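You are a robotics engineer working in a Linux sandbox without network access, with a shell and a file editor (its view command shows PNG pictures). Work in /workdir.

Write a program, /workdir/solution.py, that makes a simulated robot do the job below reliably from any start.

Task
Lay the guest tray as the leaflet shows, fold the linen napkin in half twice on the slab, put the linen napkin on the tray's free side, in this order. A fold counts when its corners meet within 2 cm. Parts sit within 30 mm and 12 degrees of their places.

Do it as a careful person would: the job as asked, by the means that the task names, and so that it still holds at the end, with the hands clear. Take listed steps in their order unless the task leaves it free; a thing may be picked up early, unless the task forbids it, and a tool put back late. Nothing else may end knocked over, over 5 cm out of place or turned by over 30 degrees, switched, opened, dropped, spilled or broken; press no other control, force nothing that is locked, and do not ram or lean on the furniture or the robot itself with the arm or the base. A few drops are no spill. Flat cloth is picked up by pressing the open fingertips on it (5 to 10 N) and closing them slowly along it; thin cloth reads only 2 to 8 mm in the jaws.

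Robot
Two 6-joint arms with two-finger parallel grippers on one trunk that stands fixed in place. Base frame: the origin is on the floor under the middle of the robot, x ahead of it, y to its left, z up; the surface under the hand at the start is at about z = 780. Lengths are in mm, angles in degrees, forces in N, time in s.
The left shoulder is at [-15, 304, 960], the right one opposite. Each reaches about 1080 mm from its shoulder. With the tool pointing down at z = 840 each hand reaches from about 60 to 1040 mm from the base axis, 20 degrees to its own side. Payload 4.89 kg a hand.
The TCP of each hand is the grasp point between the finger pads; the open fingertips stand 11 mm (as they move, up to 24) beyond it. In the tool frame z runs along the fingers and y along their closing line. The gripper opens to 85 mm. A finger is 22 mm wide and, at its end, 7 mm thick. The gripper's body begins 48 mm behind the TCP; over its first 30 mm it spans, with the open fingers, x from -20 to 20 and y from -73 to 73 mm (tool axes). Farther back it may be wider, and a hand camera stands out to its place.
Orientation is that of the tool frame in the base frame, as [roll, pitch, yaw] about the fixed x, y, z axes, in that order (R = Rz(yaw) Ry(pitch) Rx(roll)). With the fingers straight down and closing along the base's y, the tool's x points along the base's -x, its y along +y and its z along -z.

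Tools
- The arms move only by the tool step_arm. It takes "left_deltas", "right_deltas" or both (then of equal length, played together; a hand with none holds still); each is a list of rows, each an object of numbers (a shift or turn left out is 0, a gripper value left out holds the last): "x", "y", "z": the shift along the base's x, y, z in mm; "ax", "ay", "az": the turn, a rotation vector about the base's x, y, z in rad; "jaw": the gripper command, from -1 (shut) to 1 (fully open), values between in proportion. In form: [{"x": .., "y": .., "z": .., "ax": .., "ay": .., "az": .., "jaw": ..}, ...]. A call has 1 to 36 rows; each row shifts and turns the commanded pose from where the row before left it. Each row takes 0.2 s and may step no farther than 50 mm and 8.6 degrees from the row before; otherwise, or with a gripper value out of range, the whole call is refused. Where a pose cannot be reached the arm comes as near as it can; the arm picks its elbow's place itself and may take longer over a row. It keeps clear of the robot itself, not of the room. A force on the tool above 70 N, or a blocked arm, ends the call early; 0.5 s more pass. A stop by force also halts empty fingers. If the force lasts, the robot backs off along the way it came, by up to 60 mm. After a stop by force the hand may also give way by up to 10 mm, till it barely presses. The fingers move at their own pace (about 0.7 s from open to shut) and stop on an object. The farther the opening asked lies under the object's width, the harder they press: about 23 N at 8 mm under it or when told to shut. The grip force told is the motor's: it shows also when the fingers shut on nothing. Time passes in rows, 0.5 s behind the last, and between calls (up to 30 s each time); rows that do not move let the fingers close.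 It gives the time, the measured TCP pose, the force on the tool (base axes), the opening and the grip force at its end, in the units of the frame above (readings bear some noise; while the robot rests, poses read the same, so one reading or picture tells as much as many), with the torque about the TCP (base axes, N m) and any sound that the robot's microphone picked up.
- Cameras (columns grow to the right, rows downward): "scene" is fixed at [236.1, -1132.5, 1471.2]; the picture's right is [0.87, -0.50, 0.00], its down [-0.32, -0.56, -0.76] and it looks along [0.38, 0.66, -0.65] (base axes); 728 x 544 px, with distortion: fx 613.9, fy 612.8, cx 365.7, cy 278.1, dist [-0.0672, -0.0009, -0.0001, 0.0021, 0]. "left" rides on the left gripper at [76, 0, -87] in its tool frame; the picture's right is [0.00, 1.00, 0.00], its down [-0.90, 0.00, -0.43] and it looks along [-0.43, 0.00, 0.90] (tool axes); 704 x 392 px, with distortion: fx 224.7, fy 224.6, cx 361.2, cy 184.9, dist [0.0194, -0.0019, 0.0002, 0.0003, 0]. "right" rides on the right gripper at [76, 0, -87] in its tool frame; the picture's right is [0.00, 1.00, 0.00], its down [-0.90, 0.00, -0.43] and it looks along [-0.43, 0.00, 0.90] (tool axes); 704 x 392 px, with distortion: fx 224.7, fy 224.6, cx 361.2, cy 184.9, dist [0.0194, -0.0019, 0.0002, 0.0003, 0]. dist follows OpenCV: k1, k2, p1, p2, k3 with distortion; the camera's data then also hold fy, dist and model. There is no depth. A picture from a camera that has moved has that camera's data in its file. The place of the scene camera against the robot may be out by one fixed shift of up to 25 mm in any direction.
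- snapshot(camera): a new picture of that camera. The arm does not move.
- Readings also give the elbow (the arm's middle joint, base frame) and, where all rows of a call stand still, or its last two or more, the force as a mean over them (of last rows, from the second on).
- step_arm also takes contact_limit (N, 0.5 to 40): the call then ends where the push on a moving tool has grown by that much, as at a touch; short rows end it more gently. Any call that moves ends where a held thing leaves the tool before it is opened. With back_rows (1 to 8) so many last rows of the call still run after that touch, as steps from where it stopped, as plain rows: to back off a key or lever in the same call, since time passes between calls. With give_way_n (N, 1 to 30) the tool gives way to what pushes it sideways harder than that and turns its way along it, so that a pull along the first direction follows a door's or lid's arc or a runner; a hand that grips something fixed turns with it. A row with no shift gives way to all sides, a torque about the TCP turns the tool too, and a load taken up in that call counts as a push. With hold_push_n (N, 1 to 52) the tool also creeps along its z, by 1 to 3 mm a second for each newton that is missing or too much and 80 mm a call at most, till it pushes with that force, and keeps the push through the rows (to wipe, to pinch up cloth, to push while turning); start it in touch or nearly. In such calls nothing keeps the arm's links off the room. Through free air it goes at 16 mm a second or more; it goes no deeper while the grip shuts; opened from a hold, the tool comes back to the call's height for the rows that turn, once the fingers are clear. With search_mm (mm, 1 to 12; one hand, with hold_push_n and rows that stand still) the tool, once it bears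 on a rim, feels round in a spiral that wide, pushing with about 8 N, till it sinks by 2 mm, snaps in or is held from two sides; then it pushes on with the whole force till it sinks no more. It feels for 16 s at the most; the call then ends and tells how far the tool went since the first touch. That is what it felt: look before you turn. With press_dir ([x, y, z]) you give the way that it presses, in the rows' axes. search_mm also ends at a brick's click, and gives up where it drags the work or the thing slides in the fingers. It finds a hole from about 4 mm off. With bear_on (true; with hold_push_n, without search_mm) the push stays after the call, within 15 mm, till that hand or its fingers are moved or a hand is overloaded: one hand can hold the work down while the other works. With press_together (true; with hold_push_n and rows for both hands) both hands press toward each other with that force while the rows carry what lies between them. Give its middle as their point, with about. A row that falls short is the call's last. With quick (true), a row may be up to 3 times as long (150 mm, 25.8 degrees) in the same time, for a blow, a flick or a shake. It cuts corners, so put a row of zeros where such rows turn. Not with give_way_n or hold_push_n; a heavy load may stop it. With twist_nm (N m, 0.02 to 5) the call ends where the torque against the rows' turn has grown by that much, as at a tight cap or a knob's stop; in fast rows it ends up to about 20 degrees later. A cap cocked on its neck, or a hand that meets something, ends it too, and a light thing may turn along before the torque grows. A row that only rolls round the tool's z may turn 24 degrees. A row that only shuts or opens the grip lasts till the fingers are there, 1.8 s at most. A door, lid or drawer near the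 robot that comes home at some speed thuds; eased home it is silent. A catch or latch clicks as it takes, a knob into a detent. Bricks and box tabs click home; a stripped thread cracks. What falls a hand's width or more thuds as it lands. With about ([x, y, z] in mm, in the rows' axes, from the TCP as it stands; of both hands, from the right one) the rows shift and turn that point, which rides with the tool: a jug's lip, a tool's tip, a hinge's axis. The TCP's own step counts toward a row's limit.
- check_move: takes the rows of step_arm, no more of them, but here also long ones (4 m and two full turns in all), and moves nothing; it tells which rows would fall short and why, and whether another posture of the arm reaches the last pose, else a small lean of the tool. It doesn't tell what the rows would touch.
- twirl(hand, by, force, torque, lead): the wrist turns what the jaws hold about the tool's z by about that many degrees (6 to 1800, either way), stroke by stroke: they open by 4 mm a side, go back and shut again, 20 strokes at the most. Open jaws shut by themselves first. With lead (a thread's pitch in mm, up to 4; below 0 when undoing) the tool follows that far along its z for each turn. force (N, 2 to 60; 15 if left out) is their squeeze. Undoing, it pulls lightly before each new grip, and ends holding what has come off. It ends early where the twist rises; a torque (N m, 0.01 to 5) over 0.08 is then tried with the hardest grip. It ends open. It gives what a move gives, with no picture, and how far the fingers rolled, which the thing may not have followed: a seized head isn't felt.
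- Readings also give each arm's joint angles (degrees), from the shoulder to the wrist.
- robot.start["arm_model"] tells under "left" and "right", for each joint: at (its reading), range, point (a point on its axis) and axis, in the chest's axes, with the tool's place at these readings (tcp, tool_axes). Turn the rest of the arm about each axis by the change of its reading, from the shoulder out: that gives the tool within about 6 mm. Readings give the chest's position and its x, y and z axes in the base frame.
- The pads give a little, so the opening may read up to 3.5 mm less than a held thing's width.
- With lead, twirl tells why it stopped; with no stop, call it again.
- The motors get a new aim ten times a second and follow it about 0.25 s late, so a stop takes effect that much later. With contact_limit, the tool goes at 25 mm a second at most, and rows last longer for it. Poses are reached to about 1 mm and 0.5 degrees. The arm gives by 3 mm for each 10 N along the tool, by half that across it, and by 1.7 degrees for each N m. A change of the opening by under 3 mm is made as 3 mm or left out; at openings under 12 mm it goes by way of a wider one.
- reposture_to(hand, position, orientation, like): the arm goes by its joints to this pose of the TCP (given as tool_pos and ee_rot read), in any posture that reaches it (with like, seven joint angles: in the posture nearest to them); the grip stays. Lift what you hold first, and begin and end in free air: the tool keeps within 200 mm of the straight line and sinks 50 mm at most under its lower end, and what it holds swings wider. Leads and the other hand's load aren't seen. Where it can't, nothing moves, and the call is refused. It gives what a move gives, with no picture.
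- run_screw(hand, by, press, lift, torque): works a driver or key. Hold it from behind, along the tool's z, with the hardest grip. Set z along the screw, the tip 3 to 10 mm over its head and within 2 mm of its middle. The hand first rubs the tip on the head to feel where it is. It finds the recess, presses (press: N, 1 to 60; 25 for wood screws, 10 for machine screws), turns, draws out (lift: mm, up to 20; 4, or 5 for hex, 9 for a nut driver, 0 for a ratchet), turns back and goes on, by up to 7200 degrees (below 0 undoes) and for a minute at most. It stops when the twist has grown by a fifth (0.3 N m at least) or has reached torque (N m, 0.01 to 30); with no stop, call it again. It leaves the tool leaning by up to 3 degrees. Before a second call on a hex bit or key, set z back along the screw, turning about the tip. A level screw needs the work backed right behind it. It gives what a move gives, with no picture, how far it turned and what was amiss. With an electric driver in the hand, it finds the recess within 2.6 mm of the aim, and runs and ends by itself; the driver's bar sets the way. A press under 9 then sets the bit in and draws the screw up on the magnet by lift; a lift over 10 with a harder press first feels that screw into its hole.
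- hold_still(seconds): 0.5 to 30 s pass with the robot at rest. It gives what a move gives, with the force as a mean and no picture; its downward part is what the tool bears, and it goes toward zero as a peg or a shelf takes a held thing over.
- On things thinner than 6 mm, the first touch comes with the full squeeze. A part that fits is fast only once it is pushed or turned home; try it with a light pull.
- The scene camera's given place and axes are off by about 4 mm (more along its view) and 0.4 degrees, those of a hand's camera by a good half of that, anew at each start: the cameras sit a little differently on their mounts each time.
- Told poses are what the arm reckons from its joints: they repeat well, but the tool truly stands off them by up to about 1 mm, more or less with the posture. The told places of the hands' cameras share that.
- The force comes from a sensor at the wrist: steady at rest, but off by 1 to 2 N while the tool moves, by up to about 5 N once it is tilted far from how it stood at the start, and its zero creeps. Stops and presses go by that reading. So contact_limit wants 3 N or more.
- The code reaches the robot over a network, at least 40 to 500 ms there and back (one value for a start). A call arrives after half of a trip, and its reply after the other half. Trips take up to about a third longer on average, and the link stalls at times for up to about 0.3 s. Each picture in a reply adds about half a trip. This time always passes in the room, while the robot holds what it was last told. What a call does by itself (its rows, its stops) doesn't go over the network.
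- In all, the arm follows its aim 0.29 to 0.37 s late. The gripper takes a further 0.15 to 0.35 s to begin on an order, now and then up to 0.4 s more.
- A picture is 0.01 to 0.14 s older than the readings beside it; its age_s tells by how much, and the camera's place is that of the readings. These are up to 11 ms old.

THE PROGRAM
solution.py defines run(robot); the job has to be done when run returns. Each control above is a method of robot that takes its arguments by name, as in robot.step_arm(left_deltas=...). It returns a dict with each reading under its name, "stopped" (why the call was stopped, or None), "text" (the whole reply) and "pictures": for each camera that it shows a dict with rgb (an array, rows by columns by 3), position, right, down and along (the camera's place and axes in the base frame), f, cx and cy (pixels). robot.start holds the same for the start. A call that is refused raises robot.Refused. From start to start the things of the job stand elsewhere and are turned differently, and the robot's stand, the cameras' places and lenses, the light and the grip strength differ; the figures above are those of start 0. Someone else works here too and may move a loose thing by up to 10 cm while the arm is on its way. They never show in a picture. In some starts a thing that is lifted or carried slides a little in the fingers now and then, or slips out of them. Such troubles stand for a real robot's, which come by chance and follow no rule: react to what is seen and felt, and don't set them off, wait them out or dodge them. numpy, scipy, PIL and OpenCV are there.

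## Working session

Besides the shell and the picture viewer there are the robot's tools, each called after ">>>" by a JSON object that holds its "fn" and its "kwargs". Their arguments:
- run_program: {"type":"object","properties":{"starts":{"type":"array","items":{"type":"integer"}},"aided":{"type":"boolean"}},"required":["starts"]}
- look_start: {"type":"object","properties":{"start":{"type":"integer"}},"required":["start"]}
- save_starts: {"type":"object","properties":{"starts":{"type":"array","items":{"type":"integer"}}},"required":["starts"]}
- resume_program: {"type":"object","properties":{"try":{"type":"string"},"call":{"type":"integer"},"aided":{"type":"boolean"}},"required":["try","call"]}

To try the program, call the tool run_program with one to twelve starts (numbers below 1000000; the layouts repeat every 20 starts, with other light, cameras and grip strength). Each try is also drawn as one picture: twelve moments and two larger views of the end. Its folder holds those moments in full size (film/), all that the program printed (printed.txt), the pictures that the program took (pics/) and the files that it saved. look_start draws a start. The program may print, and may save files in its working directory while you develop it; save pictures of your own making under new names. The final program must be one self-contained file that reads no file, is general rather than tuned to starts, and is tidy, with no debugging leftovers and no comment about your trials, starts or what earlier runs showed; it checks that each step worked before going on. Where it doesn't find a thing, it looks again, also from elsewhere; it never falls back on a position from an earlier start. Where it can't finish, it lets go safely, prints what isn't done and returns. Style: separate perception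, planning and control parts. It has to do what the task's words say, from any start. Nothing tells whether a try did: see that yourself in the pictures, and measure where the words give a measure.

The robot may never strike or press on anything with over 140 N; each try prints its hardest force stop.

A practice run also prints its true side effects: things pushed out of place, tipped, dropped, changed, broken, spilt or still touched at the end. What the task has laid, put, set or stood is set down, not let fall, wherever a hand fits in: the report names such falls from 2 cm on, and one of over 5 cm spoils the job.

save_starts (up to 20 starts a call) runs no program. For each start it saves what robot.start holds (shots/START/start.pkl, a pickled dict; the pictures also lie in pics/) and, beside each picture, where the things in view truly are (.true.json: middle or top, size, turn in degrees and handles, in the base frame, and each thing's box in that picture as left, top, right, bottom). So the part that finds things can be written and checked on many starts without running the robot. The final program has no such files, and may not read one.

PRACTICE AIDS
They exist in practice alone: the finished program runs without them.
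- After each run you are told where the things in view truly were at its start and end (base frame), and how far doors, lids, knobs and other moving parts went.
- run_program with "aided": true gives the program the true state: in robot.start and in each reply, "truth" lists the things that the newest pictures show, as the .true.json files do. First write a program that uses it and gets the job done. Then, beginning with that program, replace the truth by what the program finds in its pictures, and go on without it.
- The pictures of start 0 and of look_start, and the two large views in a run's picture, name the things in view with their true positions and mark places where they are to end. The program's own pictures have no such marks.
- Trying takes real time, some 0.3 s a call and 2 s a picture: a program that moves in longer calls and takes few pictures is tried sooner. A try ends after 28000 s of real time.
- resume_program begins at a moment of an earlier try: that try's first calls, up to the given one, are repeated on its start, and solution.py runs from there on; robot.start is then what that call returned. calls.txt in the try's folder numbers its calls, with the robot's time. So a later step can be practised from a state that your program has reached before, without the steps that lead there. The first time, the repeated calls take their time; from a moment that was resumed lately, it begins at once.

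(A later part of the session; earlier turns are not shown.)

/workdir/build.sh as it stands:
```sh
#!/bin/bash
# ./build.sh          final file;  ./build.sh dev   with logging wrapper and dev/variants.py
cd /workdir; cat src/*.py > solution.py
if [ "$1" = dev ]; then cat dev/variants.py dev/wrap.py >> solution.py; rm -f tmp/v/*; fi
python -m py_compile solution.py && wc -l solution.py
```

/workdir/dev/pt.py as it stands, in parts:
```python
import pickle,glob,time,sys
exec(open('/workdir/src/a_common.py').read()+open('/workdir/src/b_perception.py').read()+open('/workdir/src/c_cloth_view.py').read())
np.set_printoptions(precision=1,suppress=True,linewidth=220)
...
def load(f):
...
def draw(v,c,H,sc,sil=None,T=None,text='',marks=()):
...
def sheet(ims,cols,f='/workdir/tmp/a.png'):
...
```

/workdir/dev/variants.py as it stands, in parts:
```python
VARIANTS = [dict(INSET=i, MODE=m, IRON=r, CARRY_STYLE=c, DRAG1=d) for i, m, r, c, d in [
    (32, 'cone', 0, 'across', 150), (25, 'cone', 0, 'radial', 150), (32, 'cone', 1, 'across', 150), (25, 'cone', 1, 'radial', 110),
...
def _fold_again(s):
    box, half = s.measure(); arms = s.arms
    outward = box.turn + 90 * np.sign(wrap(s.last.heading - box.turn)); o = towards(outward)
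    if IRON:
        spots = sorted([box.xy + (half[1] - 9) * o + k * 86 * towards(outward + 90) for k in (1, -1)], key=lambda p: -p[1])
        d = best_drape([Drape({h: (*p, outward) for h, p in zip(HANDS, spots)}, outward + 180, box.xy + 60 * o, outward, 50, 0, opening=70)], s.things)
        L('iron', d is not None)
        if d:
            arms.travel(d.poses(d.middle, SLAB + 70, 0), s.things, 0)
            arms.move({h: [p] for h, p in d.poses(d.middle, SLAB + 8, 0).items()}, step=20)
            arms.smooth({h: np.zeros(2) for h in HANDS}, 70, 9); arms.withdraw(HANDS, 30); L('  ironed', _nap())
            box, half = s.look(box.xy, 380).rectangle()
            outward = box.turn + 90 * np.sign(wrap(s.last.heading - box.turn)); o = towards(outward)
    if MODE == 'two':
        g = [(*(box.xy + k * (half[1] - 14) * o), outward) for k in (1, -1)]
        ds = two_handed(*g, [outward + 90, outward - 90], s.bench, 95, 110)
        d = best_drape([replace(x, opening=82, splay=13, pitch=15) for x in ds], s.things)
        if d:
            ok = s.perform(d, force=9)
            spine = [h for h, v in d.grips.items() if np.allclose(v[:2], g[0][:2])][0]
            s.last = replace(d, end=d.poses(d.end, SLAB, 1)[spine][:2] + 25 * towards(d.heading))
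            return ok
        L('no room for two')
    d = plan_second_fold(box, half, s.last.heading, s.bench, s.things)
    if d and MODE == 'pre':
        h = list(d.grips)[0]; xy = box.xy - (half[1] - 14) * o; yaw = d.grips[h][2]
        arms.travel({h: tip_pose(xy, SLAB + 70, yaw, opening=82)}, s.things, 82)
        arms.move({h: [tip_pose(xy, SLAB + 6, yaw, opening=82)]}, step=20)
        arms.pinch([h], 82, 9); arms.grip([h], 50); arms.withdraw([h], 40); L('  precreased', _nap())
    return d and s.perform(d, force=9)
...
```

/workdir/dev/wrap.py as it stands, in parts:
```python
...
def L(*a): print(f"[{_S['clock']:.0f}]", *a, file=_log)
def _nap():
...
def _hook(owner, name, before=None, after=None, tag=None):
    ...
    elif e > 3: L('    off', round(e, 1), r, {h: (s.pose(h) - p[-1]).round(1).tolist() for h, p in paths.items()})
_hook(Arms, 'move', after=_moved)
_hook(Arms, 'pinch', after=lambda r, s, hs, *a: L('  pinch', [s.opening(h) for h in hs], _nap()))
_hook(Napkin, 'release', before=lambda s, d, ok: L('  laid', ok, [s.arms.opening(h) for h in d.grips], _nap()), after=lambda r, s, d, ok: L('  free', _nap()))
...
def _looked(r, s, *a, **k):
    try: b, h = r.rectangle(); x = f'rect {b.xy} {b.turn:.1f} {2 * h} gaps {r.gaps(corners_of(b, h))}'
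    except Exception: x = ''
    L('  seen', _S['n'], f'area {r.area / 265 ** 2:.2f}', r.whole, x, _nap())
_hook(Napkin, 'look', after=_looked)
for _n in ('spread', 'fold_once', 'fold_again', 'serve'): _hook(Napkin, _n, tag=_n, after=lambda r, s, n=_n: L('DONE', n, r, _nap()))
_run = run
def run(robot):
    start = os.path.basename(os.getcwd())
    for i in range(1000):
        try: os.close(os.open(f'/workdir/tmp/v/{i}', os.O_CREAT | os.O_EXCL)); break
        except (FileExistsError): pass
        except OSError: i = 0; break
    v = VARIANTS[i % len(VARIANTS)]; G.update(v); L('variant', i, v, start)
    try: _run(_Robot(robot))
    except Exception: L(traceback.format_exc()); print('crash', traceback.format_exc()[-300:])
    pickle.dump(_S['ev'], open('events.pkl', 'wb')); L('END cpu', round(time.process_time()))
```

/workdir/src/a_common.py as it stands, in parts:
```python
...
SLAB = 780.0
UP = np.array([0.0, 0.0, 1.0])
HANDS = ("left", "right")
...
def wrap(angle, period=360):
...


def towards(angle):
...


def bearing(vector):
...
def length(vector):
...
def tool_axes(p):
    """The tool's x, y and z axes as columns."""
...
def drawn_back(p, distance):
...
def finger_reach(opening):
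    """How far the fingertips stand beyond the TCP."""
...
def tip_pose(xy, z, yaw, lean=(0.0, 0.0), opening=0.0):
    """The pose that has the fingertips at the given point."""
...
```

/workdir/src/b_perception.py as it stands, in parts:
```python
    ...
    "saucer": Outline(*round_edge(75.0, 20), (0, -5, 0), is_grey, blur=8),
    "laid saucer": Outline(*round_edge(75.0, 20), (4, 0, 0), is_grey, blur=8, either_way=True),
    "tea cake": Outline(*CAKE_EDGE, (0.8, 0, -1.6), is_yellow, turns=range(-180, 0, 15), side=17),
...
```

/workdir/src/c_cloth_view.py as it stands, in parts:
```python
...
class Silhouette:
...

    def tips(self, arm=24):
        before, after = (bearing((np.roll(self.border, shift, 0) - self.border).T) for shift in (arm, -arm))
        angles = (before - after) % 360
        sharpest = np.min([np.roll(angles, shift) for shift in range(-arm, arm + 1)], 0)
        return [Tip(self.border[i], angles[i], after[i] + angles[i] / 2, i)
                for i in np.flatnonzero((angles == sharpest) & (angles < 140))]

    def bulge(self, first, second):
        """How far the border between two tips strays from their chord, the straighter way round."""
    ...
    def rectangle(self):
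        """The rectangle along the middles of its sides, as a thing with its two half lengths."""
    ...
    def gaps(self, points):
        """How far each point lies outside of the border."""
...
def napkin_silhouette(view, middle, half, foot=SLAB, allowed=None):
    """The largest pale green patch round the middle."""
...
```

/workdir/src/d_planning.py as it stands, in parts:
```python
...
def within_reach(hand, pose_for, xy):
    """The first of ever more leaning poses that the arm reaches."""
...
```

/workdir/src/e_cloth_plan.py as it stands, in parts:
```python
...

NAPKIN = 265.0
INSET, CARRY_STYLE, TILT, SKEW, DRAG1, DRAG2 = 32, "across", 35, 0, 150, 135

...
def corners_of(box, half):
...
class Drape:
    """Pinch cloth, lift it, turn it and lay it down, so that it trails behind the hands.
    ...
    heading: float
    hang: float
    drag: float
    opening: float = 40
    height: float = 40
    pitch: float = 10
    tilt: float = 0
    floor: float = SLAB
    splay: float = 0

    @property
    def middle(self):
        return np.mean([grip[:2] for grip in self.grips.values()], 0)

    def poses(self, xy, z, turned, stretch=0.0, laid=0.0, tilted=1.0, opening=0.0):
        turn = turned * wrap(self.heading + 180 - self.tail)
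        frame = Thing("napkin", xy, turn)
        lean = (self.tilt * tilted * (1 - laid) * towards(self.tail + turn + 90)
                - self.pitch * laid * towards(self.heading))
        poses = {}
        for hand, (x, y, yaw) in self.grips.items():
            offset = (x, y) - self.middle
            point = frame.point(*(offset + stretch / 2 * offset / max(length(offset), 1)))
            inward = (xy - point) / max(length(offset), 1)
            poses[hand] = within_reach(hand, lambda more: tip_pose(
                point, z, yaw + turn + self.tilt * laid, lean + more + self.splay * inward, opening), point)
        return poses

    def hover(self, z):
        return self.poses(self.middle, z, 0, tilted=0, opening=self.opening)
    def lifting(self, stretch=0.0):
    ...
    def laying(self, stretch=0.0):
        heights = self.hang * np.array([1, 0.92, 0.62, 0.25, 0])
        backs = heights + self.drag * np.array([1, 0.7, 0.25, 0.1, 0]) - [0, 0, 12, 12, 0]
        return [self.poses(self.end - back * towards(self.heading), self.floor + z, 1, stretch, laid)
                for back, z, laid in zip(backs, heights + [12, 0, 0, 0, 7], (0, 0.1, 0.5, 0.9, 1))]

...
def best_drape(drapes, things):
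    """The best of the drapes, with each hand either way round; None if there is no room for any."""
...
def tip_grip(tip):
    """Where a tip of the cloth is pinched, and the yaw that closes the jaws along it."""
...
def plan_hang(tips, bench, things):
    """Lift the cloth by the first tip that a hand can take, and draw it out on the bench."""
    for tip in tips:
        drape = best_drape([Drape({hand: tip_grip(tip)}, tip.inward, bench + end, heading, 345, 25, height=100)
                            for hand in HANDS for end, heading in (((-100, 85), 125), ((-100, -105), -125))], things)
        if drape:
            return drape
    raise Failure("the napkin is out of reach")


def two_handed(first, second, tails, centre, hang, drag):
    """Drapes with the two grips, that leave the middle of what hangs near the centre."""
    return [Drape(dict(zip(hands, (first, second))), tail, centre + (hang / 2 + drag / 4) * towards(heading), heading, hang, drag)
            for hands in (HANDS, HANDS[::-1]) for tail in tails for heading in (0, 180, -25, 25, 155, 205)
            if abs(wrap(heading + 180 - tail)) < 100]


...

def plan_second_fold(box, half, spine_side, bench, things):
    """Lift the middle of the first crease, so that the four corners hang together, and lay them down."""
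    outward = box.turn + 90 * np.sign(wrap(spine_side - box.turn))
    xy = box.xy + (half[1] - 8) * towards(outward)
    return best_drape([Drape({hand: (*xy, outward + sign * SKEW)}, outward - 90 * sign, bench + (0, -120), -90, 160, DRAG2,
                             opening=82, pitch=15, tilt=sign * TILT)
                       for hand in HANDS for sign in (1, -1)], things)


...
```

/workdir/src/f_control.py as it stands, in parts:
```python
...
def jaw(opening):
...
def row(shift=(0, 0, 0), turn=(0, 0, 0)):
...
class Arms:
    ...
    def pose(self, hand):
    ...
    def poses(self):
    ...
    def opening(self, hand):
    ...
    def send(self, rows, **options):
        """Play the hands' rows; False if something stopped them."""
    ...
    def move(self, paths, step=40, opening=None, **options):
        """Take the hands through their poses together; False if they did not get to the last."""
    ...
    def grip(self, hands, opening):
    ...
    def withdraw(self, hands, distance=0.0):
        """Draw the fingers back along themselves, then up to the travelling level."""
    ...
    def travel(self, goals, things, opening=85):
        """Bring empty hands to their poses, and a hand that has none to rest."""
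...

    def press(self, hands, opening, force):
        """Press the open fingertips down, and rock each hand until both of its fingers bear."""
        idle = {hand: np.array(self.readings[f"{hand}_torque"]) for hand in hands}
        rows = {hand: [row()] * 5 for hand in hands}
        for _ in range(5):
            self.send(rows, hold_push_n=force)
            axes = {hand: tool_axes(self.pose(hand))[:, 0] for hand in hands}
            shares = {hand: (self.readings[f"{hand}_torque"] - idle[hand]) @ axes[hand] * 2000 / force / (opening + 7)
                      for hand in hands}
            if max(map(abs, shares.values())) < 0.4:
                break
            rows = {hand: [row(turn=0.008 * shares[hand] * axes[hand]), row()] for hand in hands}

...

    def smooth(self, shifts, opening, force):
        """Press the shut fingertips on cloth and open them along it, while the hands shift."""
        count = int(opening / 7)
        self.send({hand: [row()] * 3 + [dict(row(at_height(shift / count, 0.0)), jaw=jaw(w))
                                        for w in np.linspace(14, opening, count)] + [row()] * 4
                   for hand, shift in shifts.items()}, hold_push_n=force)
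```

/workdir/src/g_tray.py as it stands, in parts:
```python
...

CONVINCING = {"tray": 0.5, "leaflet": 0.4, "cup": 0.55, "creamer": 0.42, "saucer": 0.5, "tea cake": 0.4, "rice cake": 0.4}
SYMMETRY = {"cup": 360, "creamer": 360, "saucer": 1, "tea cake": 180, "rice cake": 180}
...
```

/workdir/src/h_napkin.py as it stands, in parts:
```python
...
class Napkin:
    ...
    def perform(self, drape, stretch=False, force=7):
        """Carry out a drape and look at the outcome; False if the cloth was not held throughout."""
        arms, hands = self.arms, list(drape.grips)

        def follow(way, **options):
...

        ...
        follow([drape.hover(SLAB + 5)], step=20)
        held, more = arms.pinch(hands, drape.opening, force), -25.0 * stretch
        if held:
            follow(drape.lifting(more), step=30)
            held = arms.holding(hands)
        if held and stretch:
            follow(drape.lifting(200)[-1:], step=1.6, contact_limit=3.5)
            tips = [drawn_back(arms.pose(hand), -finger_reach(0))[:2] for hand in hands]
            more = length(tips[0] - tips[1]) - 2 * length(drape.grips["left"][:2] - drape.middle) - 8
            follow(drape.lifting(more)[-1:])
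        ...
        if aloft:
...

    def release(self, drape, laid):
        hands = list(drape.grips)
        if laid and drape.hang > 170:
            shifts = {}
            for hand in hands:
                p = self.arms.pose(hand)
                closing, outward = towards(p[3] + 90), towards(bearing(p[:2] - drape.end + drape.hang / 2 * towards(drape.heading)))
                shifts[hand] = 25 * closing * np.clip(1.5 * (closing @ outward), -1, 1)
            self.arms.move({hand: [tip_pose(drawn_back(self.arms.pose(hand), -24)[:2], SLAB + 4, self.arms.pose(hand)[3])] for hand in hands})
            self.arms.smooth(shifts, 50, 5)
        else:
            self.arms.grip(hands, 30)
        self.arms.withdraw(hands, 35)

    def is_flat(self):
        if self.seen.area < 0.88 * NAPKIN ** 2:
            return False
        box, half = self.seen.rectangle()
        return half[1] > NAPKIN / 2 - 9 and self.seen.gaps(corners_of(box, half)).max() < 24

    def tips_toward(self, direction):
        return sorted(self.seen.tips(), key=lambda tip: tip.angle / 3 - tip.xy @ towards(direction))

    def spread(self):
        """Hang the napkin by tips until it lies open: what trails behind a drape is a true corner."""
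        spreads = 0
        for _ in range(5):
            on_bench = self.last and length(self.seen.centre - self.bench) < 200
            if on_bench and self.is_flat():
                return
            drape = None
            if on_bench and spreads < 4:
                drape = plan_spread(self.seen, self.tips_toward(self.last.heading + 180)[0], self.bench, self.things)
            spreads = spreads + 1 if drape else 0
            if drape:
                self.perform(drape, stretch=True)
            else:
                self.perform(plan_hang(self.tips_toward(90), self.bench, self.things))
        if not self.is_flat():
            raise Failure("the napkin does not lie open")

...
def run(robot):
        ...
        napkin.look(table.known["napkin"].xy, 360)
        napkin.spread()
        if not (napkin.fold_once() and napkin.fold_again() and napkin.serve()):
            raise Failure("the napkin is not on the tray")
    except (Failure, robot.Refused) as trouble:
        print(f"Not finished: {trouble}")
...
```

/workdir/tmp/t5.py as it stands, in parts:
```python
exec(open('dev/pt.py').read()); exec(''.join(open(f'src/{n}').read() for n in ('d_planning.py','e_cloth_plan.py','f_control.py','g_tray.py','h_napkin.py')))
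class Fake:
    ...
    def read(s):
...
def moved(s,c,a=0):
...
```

```bash
cd /workdir; cat > dev/sub.py <<'E'
def sub(f,a,b,n=1):
    f='/workdir/'+f; s=open(f).read(); assert a in s,(f,a); open(f,'w').write(s.replace(a,b,n))
def between(f,a,z,b):
    f='/workdir/'+f; s=open(f).read(); i=s.index(a); j=s.index(z,i) if z else len(s); open(f,'w').write(s[:i]+b+s[j:])
B,C,D,E,F,G,H=['src/'+x+'.py' for x in ('b_perception','c_cloth_view','d_planning','e_cloth_plan','f_control','g_tray','h_napkin')]
E
python - <<'EOF'
exec(open('dev/sub.py').read())
sub(B,"(4, 0, 0), is_grey, blur=8, either_way=True)","(3, 0, 0), is_grey, either_way=True)")
sub(G,'"saucer": 0.5,','"saucer": 0.55,')
sub(C,"def tips(self, arm=24):","def tips(self, bluntest=140, arm=24):")
sub(C,"(angles < 140)","(angles < bluntest)")
sub(E,"NAPKIN = 265.0\nINSET, CARRY_STYLE, TILT, SKEW, DRAG1, DRAG2 = 32, \"across\", 35, 0, 150, 135","NAPKIN = 275.0\nINSET, CARRY_STYLE, TILT, SKEW, DRAG1, DRAG2, INWARD, OUTLEAN, IRONC = 32, \"across\", 35, 0, 150, 135, 14, 15, 1")
sub(E,"    splay: float = 0\n","    splay: float = 0\n    rest: float = 7\n")
sub(E,"heights + [12, 0, 0, 0, 7]","heights + [12, 0, 0, 0, self.rest]")
sub(E,"heading, 345, 25, height=100)","heading, 345, 25, height=100, pitch=0, rest=24)")
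between(E,"def two_handed(","def plan_second_fold(",'''def two_handed(first, second, tails, centre, hang, drag, **manner):
    """Drapes with the two grips, that leave the middle of what hangs near the centre."""
    return [Drape(dict(zip(hands, (first, second))), tail, centre + (hang / 2 + drag / 4) * towards(heading), heading,
                  hang, drag, **manner)
            for hands in (HANDS, HANDS[::-1]) for tail in tails for heading in (0, 180, -25, 25, 155, 205)
            if abs(wrap(heading + 180 - tail)) < 100]


def plan_spread(seen, anchor, bench, things):
    """Lift the cloth by the anchor tip and one that may be the next corner, or else lies on its hem."""
    def span(tip):
        return length(tip.xy - anchor.xy)

    tips = [tip for tip in seen.tips(160) if 130 < span(tip) < NAPKIN + 15]
    hems = [tip for tip in tips if span(tip) > NAPKIN - 50 and tip.angle < 140 and seen.bulge(anchor, tip) < 22]
    corners = [tip for tip in tips if tip.angle < 108]
    shoulders = [tip for tip in tips if seen.bulge(anchor, tip) < 14]
    for tip in (sorted(hems, key=lambda tip: seen.bulge(anchor, tip)) + sorted(corners, key=lambda tip: tip.angle)
                + sorted(shoulders, key=span)[::-1]):
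        across = bearing(tip.xy - anchor.xy) + 90
        body = (seen.centre - anchor.xy) @ towards(across)
        tails = [across + turn for turn, sign in ((0, 1), (180, -1)) if sign * body > -20]
        drape = best_drape(two_handed(tip_grip(anchor), tip_grip(tip), tails, bench, 238, 45, pitch=0, rest=24), things)
        if drape:
            return drape
    return None


def plan_first_fold(box, half, smooth_side, bench, things):
    """Lift the middle line by its ends and lay both halves down together, the smoother one below."""
    drapes = []
    for axis, sign in product((0, 1), (1, -1)):
        line, below = box.turn + 90 * axis, box.turn + 90 * axis + 90 * sign
        smooth = np.cos(np.radians(below - smooth_side))
        middle = box.xy + smooth * (half[1 - axis] - NAPKIN / 2 + 2) * towards(below)
        grips = [(*(middle + end * (half[axis] - 18) * towards(line)), line) for end in (1, -1)]
        drapes += two_handed(*grips, [below + 180], bench, 116, DRAG1)
    return (best_drape([d for d in drapes if abs(wrap(d.tail - smooth_side)) > 120], things)
            or best_drape(drapes, things))


''')
between(F,"    def press(self","    def smooth(self",'''    def rocking(self, hand):
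        """The torque about the fingertips that tells which finger bears more."""
        across, _, along = tool_axes(self.pose(hand)).T
        lever = finger_reach(self.opening(hand)) / 1000 * along
        return (self.readings[f"{hand}_torque"] - np.cross(lever, self.readings[f"{hand}_ft_force"])) @ across

    def press(self, hands, opening, force):
        """Press the open fingertips down, and rock each hand until both of its fingers bear."""
        idle = {hand: self.rocking(hand) for hand in hands}
        rows = {hand: [row()] * 5 for hand in hands}
        for _ in range(4):
            self.send(rows, hold_push_n=force)
            shares = {hand: (self.rocking(hand) - idle[hand]) * 2000 / force / (opening + 7) for hand in hands}
            if max(map(abs, shares.values())) < 0.65:
                break
            for hand in hands:
                across, _, along = tool_axes(self.pose(hand)).T
                turn = 0.012 * shares[hand] * across
                rows[hand] = [row(np.cross(finger_reach(opening) * along, turn), turn), row(), row()]

    def pinch(self, hands, opening, force):
        """Press the open fingertips on cloth and close them along it; True if all hold some."""
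        self.press(hands, opening, force)
        openings = [*np.linspace(opening, 15, 1 + int(opening / 7))[1:], 0]
        self.send({hand: [{"jaw": jaw(w)} for w in openings] for hand in hands}, hold_push_n=force)
        self.send({hand: [dict(row(0.33 * force * UP), jaw=jaw(0))] + [row()] * 2 for hand in hands})
        return self.holding(hands)

    def holding(self, hands):
        return all(0.6 < self.opening(hand) < 14 for hand in hands)

''')
between(H,"        held, more = arms.pinch","        if held and stretch:",'''        held, more = arms.pinch(hands, drape.opening, force), -25.0 * stretch
        if held:
            held = follow(drape.lifting(more)[:1], step=20) and arms.holding(hands)
            if held:
                held = follow(drape.lifting(more)[1:], step=30) and arms.holding(hands)
            else:
                follow([drape.poses(drape.middle, SLAB + 8, 0, tilted=0)], step=20)
''')
between(H,"    def release(self","    def tips_toward",'''    def release(self, drape, laid):
        arms, hands = self.arms, list(drape.grips)
        if laid and drape.rest > 10:
            paths, shifts = {}, {}
            for hand in hands:
                p = arms.pose(hand)
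                tip, closing = drawn_back(p, -finger_reach(0))[:2], towards(p[3] + 90)
                outward = towards(bearing(tip - drape.end + drape.hang / 2 * towards(drape.heading)))
                out = closing * np.clip(1.5 * (closing @ outward), -1, 1)
                paths[hand] = [tip_pose(tip - INWARD * back * out, SLAB + z, p[3], OUTLEAN * lean * out)
                               for back, z, lean in ((0, 20, 1), (1, 7, 1), (1, 4, 0))]
                shifts[hand] = (25 + INWARD) * out
            arms.move(paths, step=8)
            arms.smooth(shifts, 50, 5)
        else:
            arms.grip(hands, 30)
        arms.withdraw(hands, 35)

    def iron(self):
        box, half = self.seen.rectangle()
        corners = corners_of(box, half)
        blunt = [xy for xy, gap in zip(corners, self.seen.gaps(corners)) if gap > 7]
        for xy in blunt:
            inward = bearing(box.xy - xy)
            drape = best_drape([Drape({hand: (*(xy + 52 * towards(inward)), inward + 90)}, inward, box.xy, inward + 180, 20, 0, opening=70)
                                for hand in HANDS], self.things)
            if drape:
                hand, = drape.grips
                self.arms.travel(drape.poses(drape.middle, SLAB + 70, 0), self.things, 0)
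                self.arms.move({hand: [drape.poses(drape.middle, SLAB + 8, 0)[hand]]}, step=20)
                self.arms.smooth({hand: 10 * towards(inward + 180)}, 70, 5)
                self.arms.withdraw([hand], 30)

    def is_flat(self):
        if self.seen.area < 0.84 * NAPKIN ** 2:
            return False
        box, half = self.seen.rectangle()
        return half[1] > NAPKIN / 2 - 12 and self.seen.gaps(corners_of(box, half)).max() < 24

''')
sub(H,"        napkin.spread()\n","        napkin.spread()\n        if IRONC:\n            napkin.iron()\n")
W='dev/wrap.py'
sub(W,"for _n in ('spread', ","for _n in ('spread', 'iron', ")
sub(W,"r.area / 265 ** 2","r.area / 275 ** 2")
sub(W,"_hook(Arms, 'move', after=_moved)","_hook(Arms, 'move', after=_moved)\n_hook(Arms, 'rocking', after=lambda r, s, h: L('        rock', h, round(r, 3)))")
between('dev/variants.py',"VARIANTS =","FAST =",'''VARIANTS = [dict(INSET=i, INWARD=w, OUTLEAN=l, IRONC=ic, MODE=m, SKEW=k, IRON=r, CARRY_STYLE=c) for i, w, l, ic, m, k, r, c in [
    (32, 14, 15, 1, 'cone', 0, 0, 'across'), (32, 14, 0, 1, 'two', 0, 0, 'radial'), (28, 14, 15, 1, 'pre', 0, 0, 'across'), (32, 22, 15, 1, 'both', 0, 0, 'radial'),
    (32, 14, 15, 1, 'cone', 6, 0, 'radial'), (32, 14, 0, 1, 'two', 0, 1, 'across'), (28, 14, 15, 1, 'pre', 0, 1, 'radial'), (32, 22, 15, 1, 'both', 0, 1, 'across'),
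    (32, 14, 15, 1, 'cone', -6, 0, 'across'), (28, 8, 15, 1, 'two', 0, 0, 'radial'), (28, 8, 15, 1, 'cone', 0, 1, 'radial'), (32, 22, 0, 1, 'both', 0, 0, 'across')]]
''')
sub('dev/variants.py',"    d = plan_second_fold(box, half, s.last.heading, s.bench, s.things)\n","""    if MODE == 'both':
        g = [(*(box.xy + k * (half[1] - 14) * o), outward) for k in (1, -1)]
        d = best_drape([replace(x, opening=82, splay=13, pitch=15) for x in two_handed(*g, [outward + 90, outward - 90], s.bench, 95, 110)], s.things)
        L('both', d is not None)
        if d:
            arms.travel(d.hover(SLAB + 70), s.things, 82); arms.move({h: [p] for h, p in d.hover(SLAB + 5).items()}, step=20)
            arms.pinch(list(d.grips), 82, 9); arms.grip(HANDS, 40); arms.withdraw(HANDS, 50); L('  precreased', _nap())
    d = plan_second_fold(box, half, s.last.heading, s.bench, s.things)
""")
EOF
./build.sh dev; cat tmp/t5.py | head -60
```

```text
1443 solution.py
exec(open('dev/pt.py').read()); exec(''.join(open(f'src/{n}').read() for n in ('d_planning.py','e_cloth_plan.py','f_control.py','g_tray.py','h_napkin.py')))
class Fake:
    class Refused(Exception): pass
    def __init__(s):
        s.p={h:[resting_pose(h)[:3],tool_axes(resting_pose(h)),85,0.] for h in HANDS}; s.start=s.read(); s.t=0
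    def read(s):
        r={'stopped':None}
        for h,(p,R,w,y) in s.p.items():
            r|={h+'_tool_pos':p.copy(),h+'_ee_rot':Rotation.from_matrix(R).as_euler('xyz',degrees=True),h+'_width':max(w,2),h+'_torque':[0,0,0.],h+'_joint angles':[0]*6+[y*SIDES[h]]}
        return r
    def step_arm(s,**k):
        for h in HANDS:
            rows=k.get(h+'_deltas',[]); assert len(rows)<=36
            for r in rows[:12 if 'contact_limit' in k else 99]:
                d=np.array([r.get(c,0) for c in 'xyz']); a=np.array([r.get(c,0) for c in ('ax','ay','az')]); assert length(d)<=50 and length(a)<=0.15,(d,a)
                s.p[h][0]=s.p[h][0]+d; s.p[h][1]=Rotation.from_rotvec(a).as_matrix()@s.p[h][1]; s.p[h][3]+=np.degrees(a[2])
                if 'jaw' in r: s.p[h][2]=(r['jaw']+1)*42.5
        s.t+=0.5+0.2*max(len(k.get(h+'_deltas',[])) for h in HANDS)
        return s.read()|({'stopped':'x'} if 'contact_limit' in k else {})
def sil(f):
    v,T=load(f); c=np.array([t for t in T if t['name']=='linen napkin'][0]['centre'][:2]); return napkin_silhouette(v,c,300)
def moved(s,c,a=0):
    fr=Thing('',np.array(c,float),a); return Silhouette(np.array([fr.point(*p) for p in s.border-s.centre]),s.area,fr.xy,True)
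def ok(f):
    try: load(f); return True
    except KeyError: return False
F=[f for f in sorted(glob.glob('runs/01[015]*/p*.pkl'))[:8]+sorted(glob.glob('runs/039*/p*.pkl')) if ok(f)]
kite,_,tri,flat,_,_,rect,sq=[sil(f) for f in F]
if rect.area<sq.area: rect,sq=sq,rect
heap=sil(glob.glob('runs/040_start23/p011*')[0])
for txy in ((400,-260),(500,-210),(603,-409),(400,-410),(603,-210)):
    rb=Fake(); arms=Arms(rb); tb=Table(arms); tray=tb.known['tray']=Thing('tray',np.array(txy,float),-90)
    tb.known['leaflet']=Thing('leaflet',tray.point(-100,278),-90)
    for n,(uv,t) in LEAFLET.items(): tb.known[n]=Thing(n.rstrip(' 12'),tray.point(*uv),-90+t,783)
    N=Napkin(arms,tb); N.look=lambda *a,**k:None; B=N.bench; print('tray',txy)
    def do(tag,f,**k):
        t0=time.time(); d=f(); t1=time.time()-t0
        if not d: print('   ',tag,'NONE'); return
        t=rb.t; N.perform(d,**k); print('   ',tag,{h:np.round(g).tolist() for h,g in d.grips.items()},'head',d.heading,'end',d.end,np.array(d.merit(N.things)),'cpu %.1f %.1f sim %.0f'%(t1,time.time()-t0-t1,rb.t-t)); return d
    N.seen=moved(heap,tray.xy+(-50,-420)); d=do('hang',lambda:plan_hang(N.tips_toward(90),B,N.things))
    N.seen=moved(kite,d.end-160*towards(125),-72); d=do('diag',lambda:plan_spread(N.seen,N.tips_toward(305)[0],B,N.things),stretch=True)
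    N.seen=moved(tri,d.end-60*towards(d.heading),d.heading+180); d=do('edge',lambda:plan_spread(N.seen,N.tips_toward(d.heading+180)[0],B,N.things),stretch=True)
    N.seen=moved(flat,B,d.heading); print('    flat',N.is_flat()); d=do('f1',lambda:plan_first_fold(*N.seen.rectangle(),d.heading+180,B,N.things))
    N.seen=moved(rect,B,d.heading-10); d=do('f2',lambda:plan_second_fold(*N.seen.rectangle(),d.heading,B,N.things),force=9)
    N.seen=moved(sq,d.end+(0,93),-12); d=do('serve',lambda:plan_serving(*N.seen.rectangle(),d.end,tray,N.things),force=9)
```

```bash
cd /workdir; sed -i "s/h+'_torque':\[0,0,0.\]/h+'_torque':np.zeros(3),h+'_ft_force':np.zeros(3)/" tmp/t5.py; python tmp/t5.py 2>&1 | cut -c1-190 | tail -38
```

```text
tray (400, -260)
    hang {'right': [379.0, -591.0, -2.0]} head 125 end [445. 285.] [20.  18.7] cpu 0.2 0.1 sim 30
    diag NONE
Traceback (most recent call last):
  File "/workdir/tmp/t5.py", line 42, in <module>
    N.seen=moved(tri,d.end-60*towards(d.heading),d.heading+180); d=do('edge',lambda:plan_spread(N.seen,N.tips_toward(d.heading+180)[0],B,N.things),stretch=True)
                     ^^^^^
AttributeError: 'NoneType' object has no attribute 'end'
```

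```bash
cd /workdir; cat > tmp/t10.py <<'E'
exec(open('dev/pt.py').read()); exec(''.join(open(f'src/{n}').read() for n in ('d_planning.py','e_cloth_plan.py')))
ims=[]
for d in sorted(glob.glob('runs/04[34]_start*')):
    try: ev=pickle.load(open(d+'/events.pkl','rb'))
    except Exception: continue
    dr=[e for e in ev if e[1]=='DRAPE']; fs=sorted(glob.glob(d+'/p[0-9]*.pkl'))
    for a,b in zip(dr,dr[1:]):
        if len(a[4]['grips'])==1 and len(b[4]['grips'])==2 and a[3]=='spread':
            v,T=load(fs[b[2]-1]); nap=[t for t in T if t['name']=='linen napkin'][0]; c=np.array(nap['centre'][:2]); s=napkin_silhouette(v,c,260)
            anchor=sorted(s.tips(),key=lambda tip: tip.angle/3-tip.xy@towards(a[4]['heading']+180))[0]
            bench=a[4]['end']+(100,-85 if a[4]['heading']>0 else 105)
            D=plan_spread(s,anchor,bench,[]); H=200; sc=1.5
            im=draw(v,c,H,sc,s,T,d[5:]); px=lambda p:(int((c[1]+H-p[1])/sc),int((c[0]+H-p[0])/sc))
            for h,g in (D.grips.items() if D else ()):
                g=np.array(g); u=towards(g[2]+90)*20; cv2.line(im,px(g[:2]-u),px(g[:2]+u),(255,0,0),2)
            ims.append(im); break
sheet(ims,7)
E
python tmp/t10.py
```

```text
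(no output)
```

View /workdir/tmp/a.png

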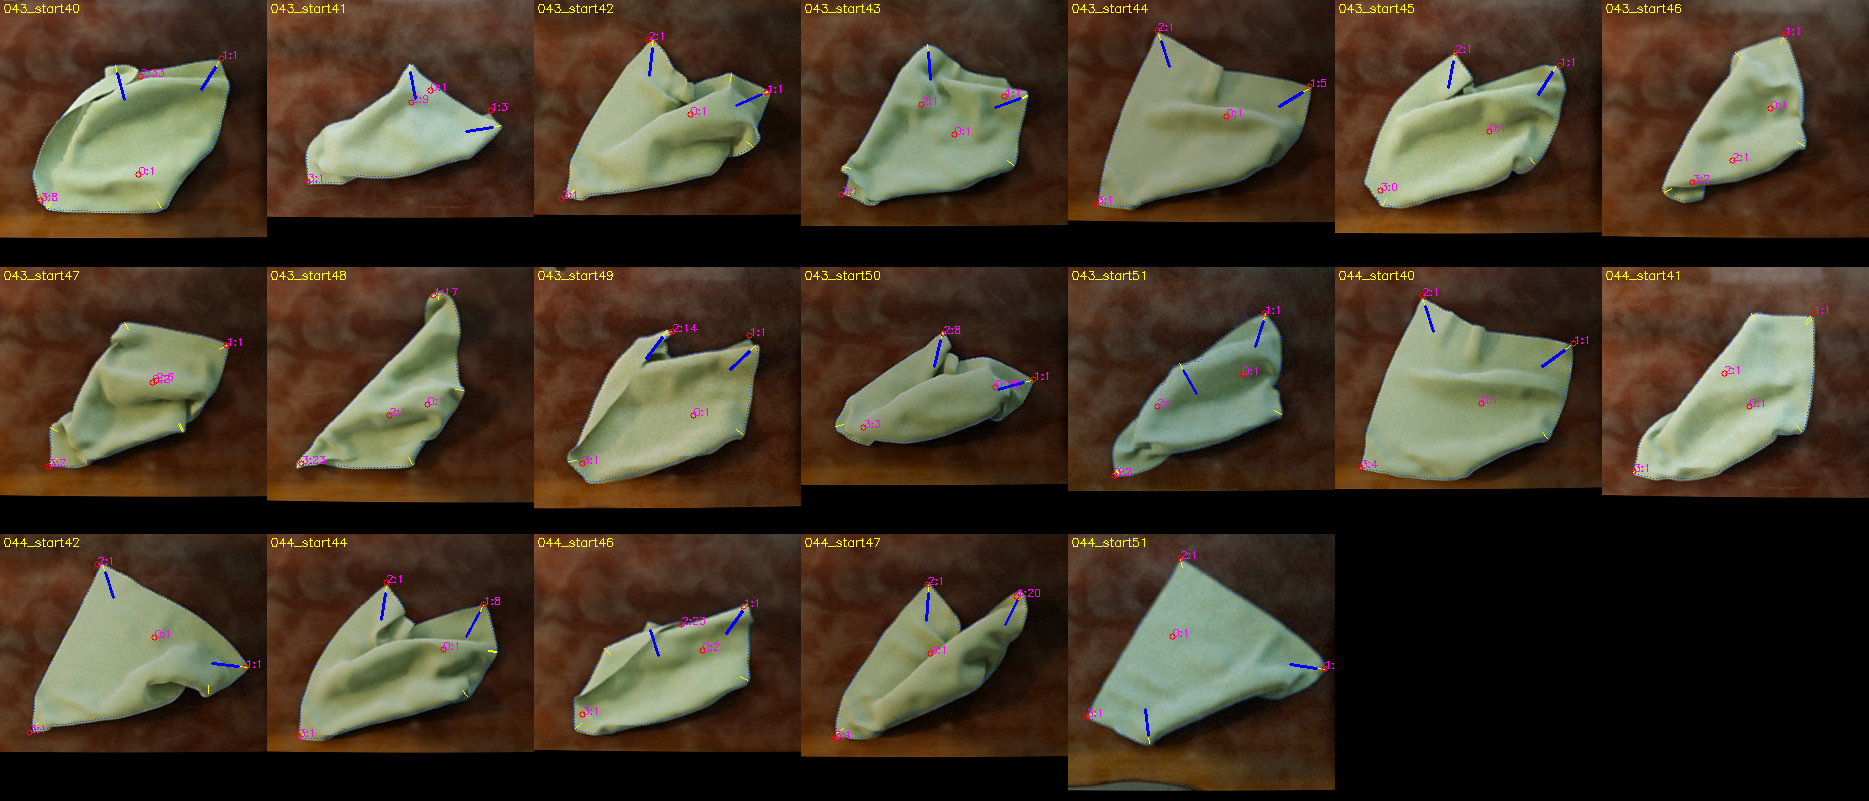

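```bash
cd /workdir; python - <<'EOF'
exec(open('dev/sub.py').read())
between(E,"            inward = (xy - point)","        return poses\n",'''            inward = (xy - point) / max(length(offset), 1)
            ridge = towards(yaw + turn)
            free = np.outer(ridge, ridge) if opening else np.eye(2)
            poses[hand] = within_reach(hand, lambda more: tip_pose(
                point, z, yaw + turn + self.tilt * laid, free @ (lean + more + self.splay * inward), opening), point)
''')
between(E,"    for tip in (sorted(hems","        across = bearing",'''    for tip in (sorted(hems, key=lambda tip: tip.angle + seen.bulge(anchor, tip))
                + sorted(corners, key=lambda tip: tip.angle) + sorted(shoulders, key=span)[::-1]):
''')
between(E,"        drape = best_drape(two_handed(tip_grip(anchor)","    return None\n",'''        square = replace(tip, inward=across + 180 * (abs(wrap(tip.inward - across)) > 90))
        for second, splay in ((tip, 0), (tip, 14), (square, 14)):
            drape = best_drape(two_handed(tip_grip(anchor), tip_grip(second), tails, bench, 238, 45,
                                          pitch=0, rest=24, splay=splay), things)
            if drape:
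                return drape
''')
between(H,"            drape = None\n","        if not self.is_flat():",'''            tips = self.tips_toward(self.last.heading + 180 if on_bench else 90)
            drape = plan_spread(self.seen, tips[0], self.bench, self.things) if on_bench and spreads < 4 else None
            spreads = spreads + 1 if drape else 0
            self.perform(drape or plan_hang(tips, self.bench, self.things), stretch=bool(drape))
''')
EOF
sed -i 's/D=plan_spread(s,anchor,bench,\[\]);/t0=time.time(); D=plan_spread(s,anchor,bench,[]); print(d[5:],round(time.time()-t0,1),D and (D.splay,D.heading,np.round(D.merit([])),round(length(np.subtract(*D.grips.values())[:2]))));/' tmp/t10.py; python tmp/t10.py
```

```text
043_start40 0.2 (0, 0, array([18., 15.]), 131)
043_start41 0.2 (0, 0, array([4., 1.]), 119)
043_start42 0.4 (0, 0, array([20., 17.]), 158)
043_start43 0.4 (0, 0, array([20., 17.]), 130)
043_start44 0.4 (0, 0, array([20., 18.]), 201)
043_start45 0.2 (0, 0, array([20., 17.]), 142)
043_start46 1.2 (14, 205, array([13., -4.]), 122)
043_start47 0.5 (14, 0, array([20.,  8.]), 113)
043_start48 0.0 None
043_start49 0.2 (0, 0, array([20., 17.]), 129)
043_start50 0.2 (0, 0, array([15., 12.]), 120)
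043_start51 0.7 (14, 180, array([  1., -13.]), 106)
044_start40 0.7 (0, 0, array([20., 18.]), 196)
044_start41 0.7 (14, 205, array([17.,  2.]), 124)
044_start42 0.7 (0, 0, array([20., 17.]), 212)
044_start44 0.2 (0, 0, array([16., 13.]), 137)
044_start46 0.4 (0, 0, array([16., 13.]), 125)
044_start47 0.2 (0, 0, array([8., 5.]), 126)
044_start51 0.7 (0, 0, array([20., 17.]), 219)
```

```bash
cd /workdir; python - <<'EOF'
exec(open('dev/sub.py').read())
sub(H,"        held, more = arms.pinch(hands, drape.opening, force), -25.0 * stretch\n","        held, more = arms.pinch(hands, drape.opening, force), stretch * np.clip(180 - drape.span, -25, 0)\n")
sub(H,"- 2 * length(drape.grips[\"left\"][:2] - drape.middle) - 8","- drape.span - 8")
sub(E,"    def poses(self, xy","    @property\n    def span(self):\n        return sum(length(grip[:2] - self.middle) for grip in self.grips.values())\n\n    def poses(self, xy")
sub('tmp/t5.py',"    N.seen=moved(kite","    d0=d; N.seen=moved(kite")
sub('tmp/t5.py',"    N.seen=moved(tri","    d=d or replace(d0,heading=0); N.seen=moved(tri")
EOF
python tmp/t5.py 2>&1 | cut -c1-170 | grep -v "hang\|diag\|edge\|flat"; ./build.sh dev
```

```text
tray (400, -260)
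    f1 {'left': [490.0, 300.0, -62.0], 'right': [595.0, 99.0, -62.0]} head 25 end [631.6 240.4] [20.  15.3] cpu 0.8 0.2 sim 19
    f2 {'left': [598.0, 225.0, 25.0]} head -90 end [545.  80.] [20.  18.7] cpu 0.3 0.1 sim 23
    serve {'left': [544.0, 86.0, 0.0]} head -45 end [ 412.9 -235.9] [7.6 6.1] cpu 0.1 0.1 sim 20
tray (500, -210)
    f1 {'left': [538.0, 364.0, -87.0], 'right': [548.0, 137.0, -87.0]} head 0 end [640.5 250. ] [20. 17.] cpu 0.8 0.2 sim 19
    f2 {'left': [604.0, 250.0, 0.0]} head -90 end [545. 130.] [20. 20.] cpu 0.2 0.1 sim 23
    serve {'left': [544.0, 136.0, 0.0]} head -45 end [ 512.9 -185.9] [7.6 6.1] cpu 0.1 0.1 sim 19
tray (603, -409)
    f1 {'left': [558.0, 151.0, -62.0], 'right': [663.0, -50.0, -62.0]} head 0 end [708.5  51. ] [20. 17.] cpu 0.8 0.2 sim 19
    f2 {'left': [672.0, 51.0, 0.0]} head -90 end [613. -69.] [20. 20.] cpu 0.2 0.1 sim 22
    serve {'left': [612.0, -63.0, 0.0]} head -45 end [ 615.9 -384.9] [20.  18.5] cpu 0.1 0.1 sim 19
tray (400, -410)
    f1 {'left': [538.0, 164.0, -87.0], 'right': [548.0, -63.0, -87.0]} head 25 end [631.6  90.4] [20.  13.8] cpu 0.8 0.1 sim 19
    f2 {'left': [598.0, 75.0, 25.0]} head -90 end [545. -70.] [20.  18.7] cpu 0.2 0.1 sim 22
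    serve {'left': [544.0, -64.0, 0.0]} head -45 end [ 412.9 -385.9] [12.8 11.3] cpu 0.1 0.1 sim 20
tray (603, -210)
    f1 {'right': [568.0, 146.0, 68.0], 'left': [655.0, 356.0, 68.0]} head -25 end [699.6 209.6] [20.  15.2] cpu 0.8 0.1 sim 19
    f2 {'left': [666.0, 225.0, -25.0]} head -90 end [613. 130.] [20.  18.8] cpu 0.2 0.1 sim 22
    serve {'right': [612.0, 136.0, 0.0]} head -45 end [ 615.9 -185.9] [7.6 6.1] cpu 0.1 0.1 sim 22
1448 solution.py
```

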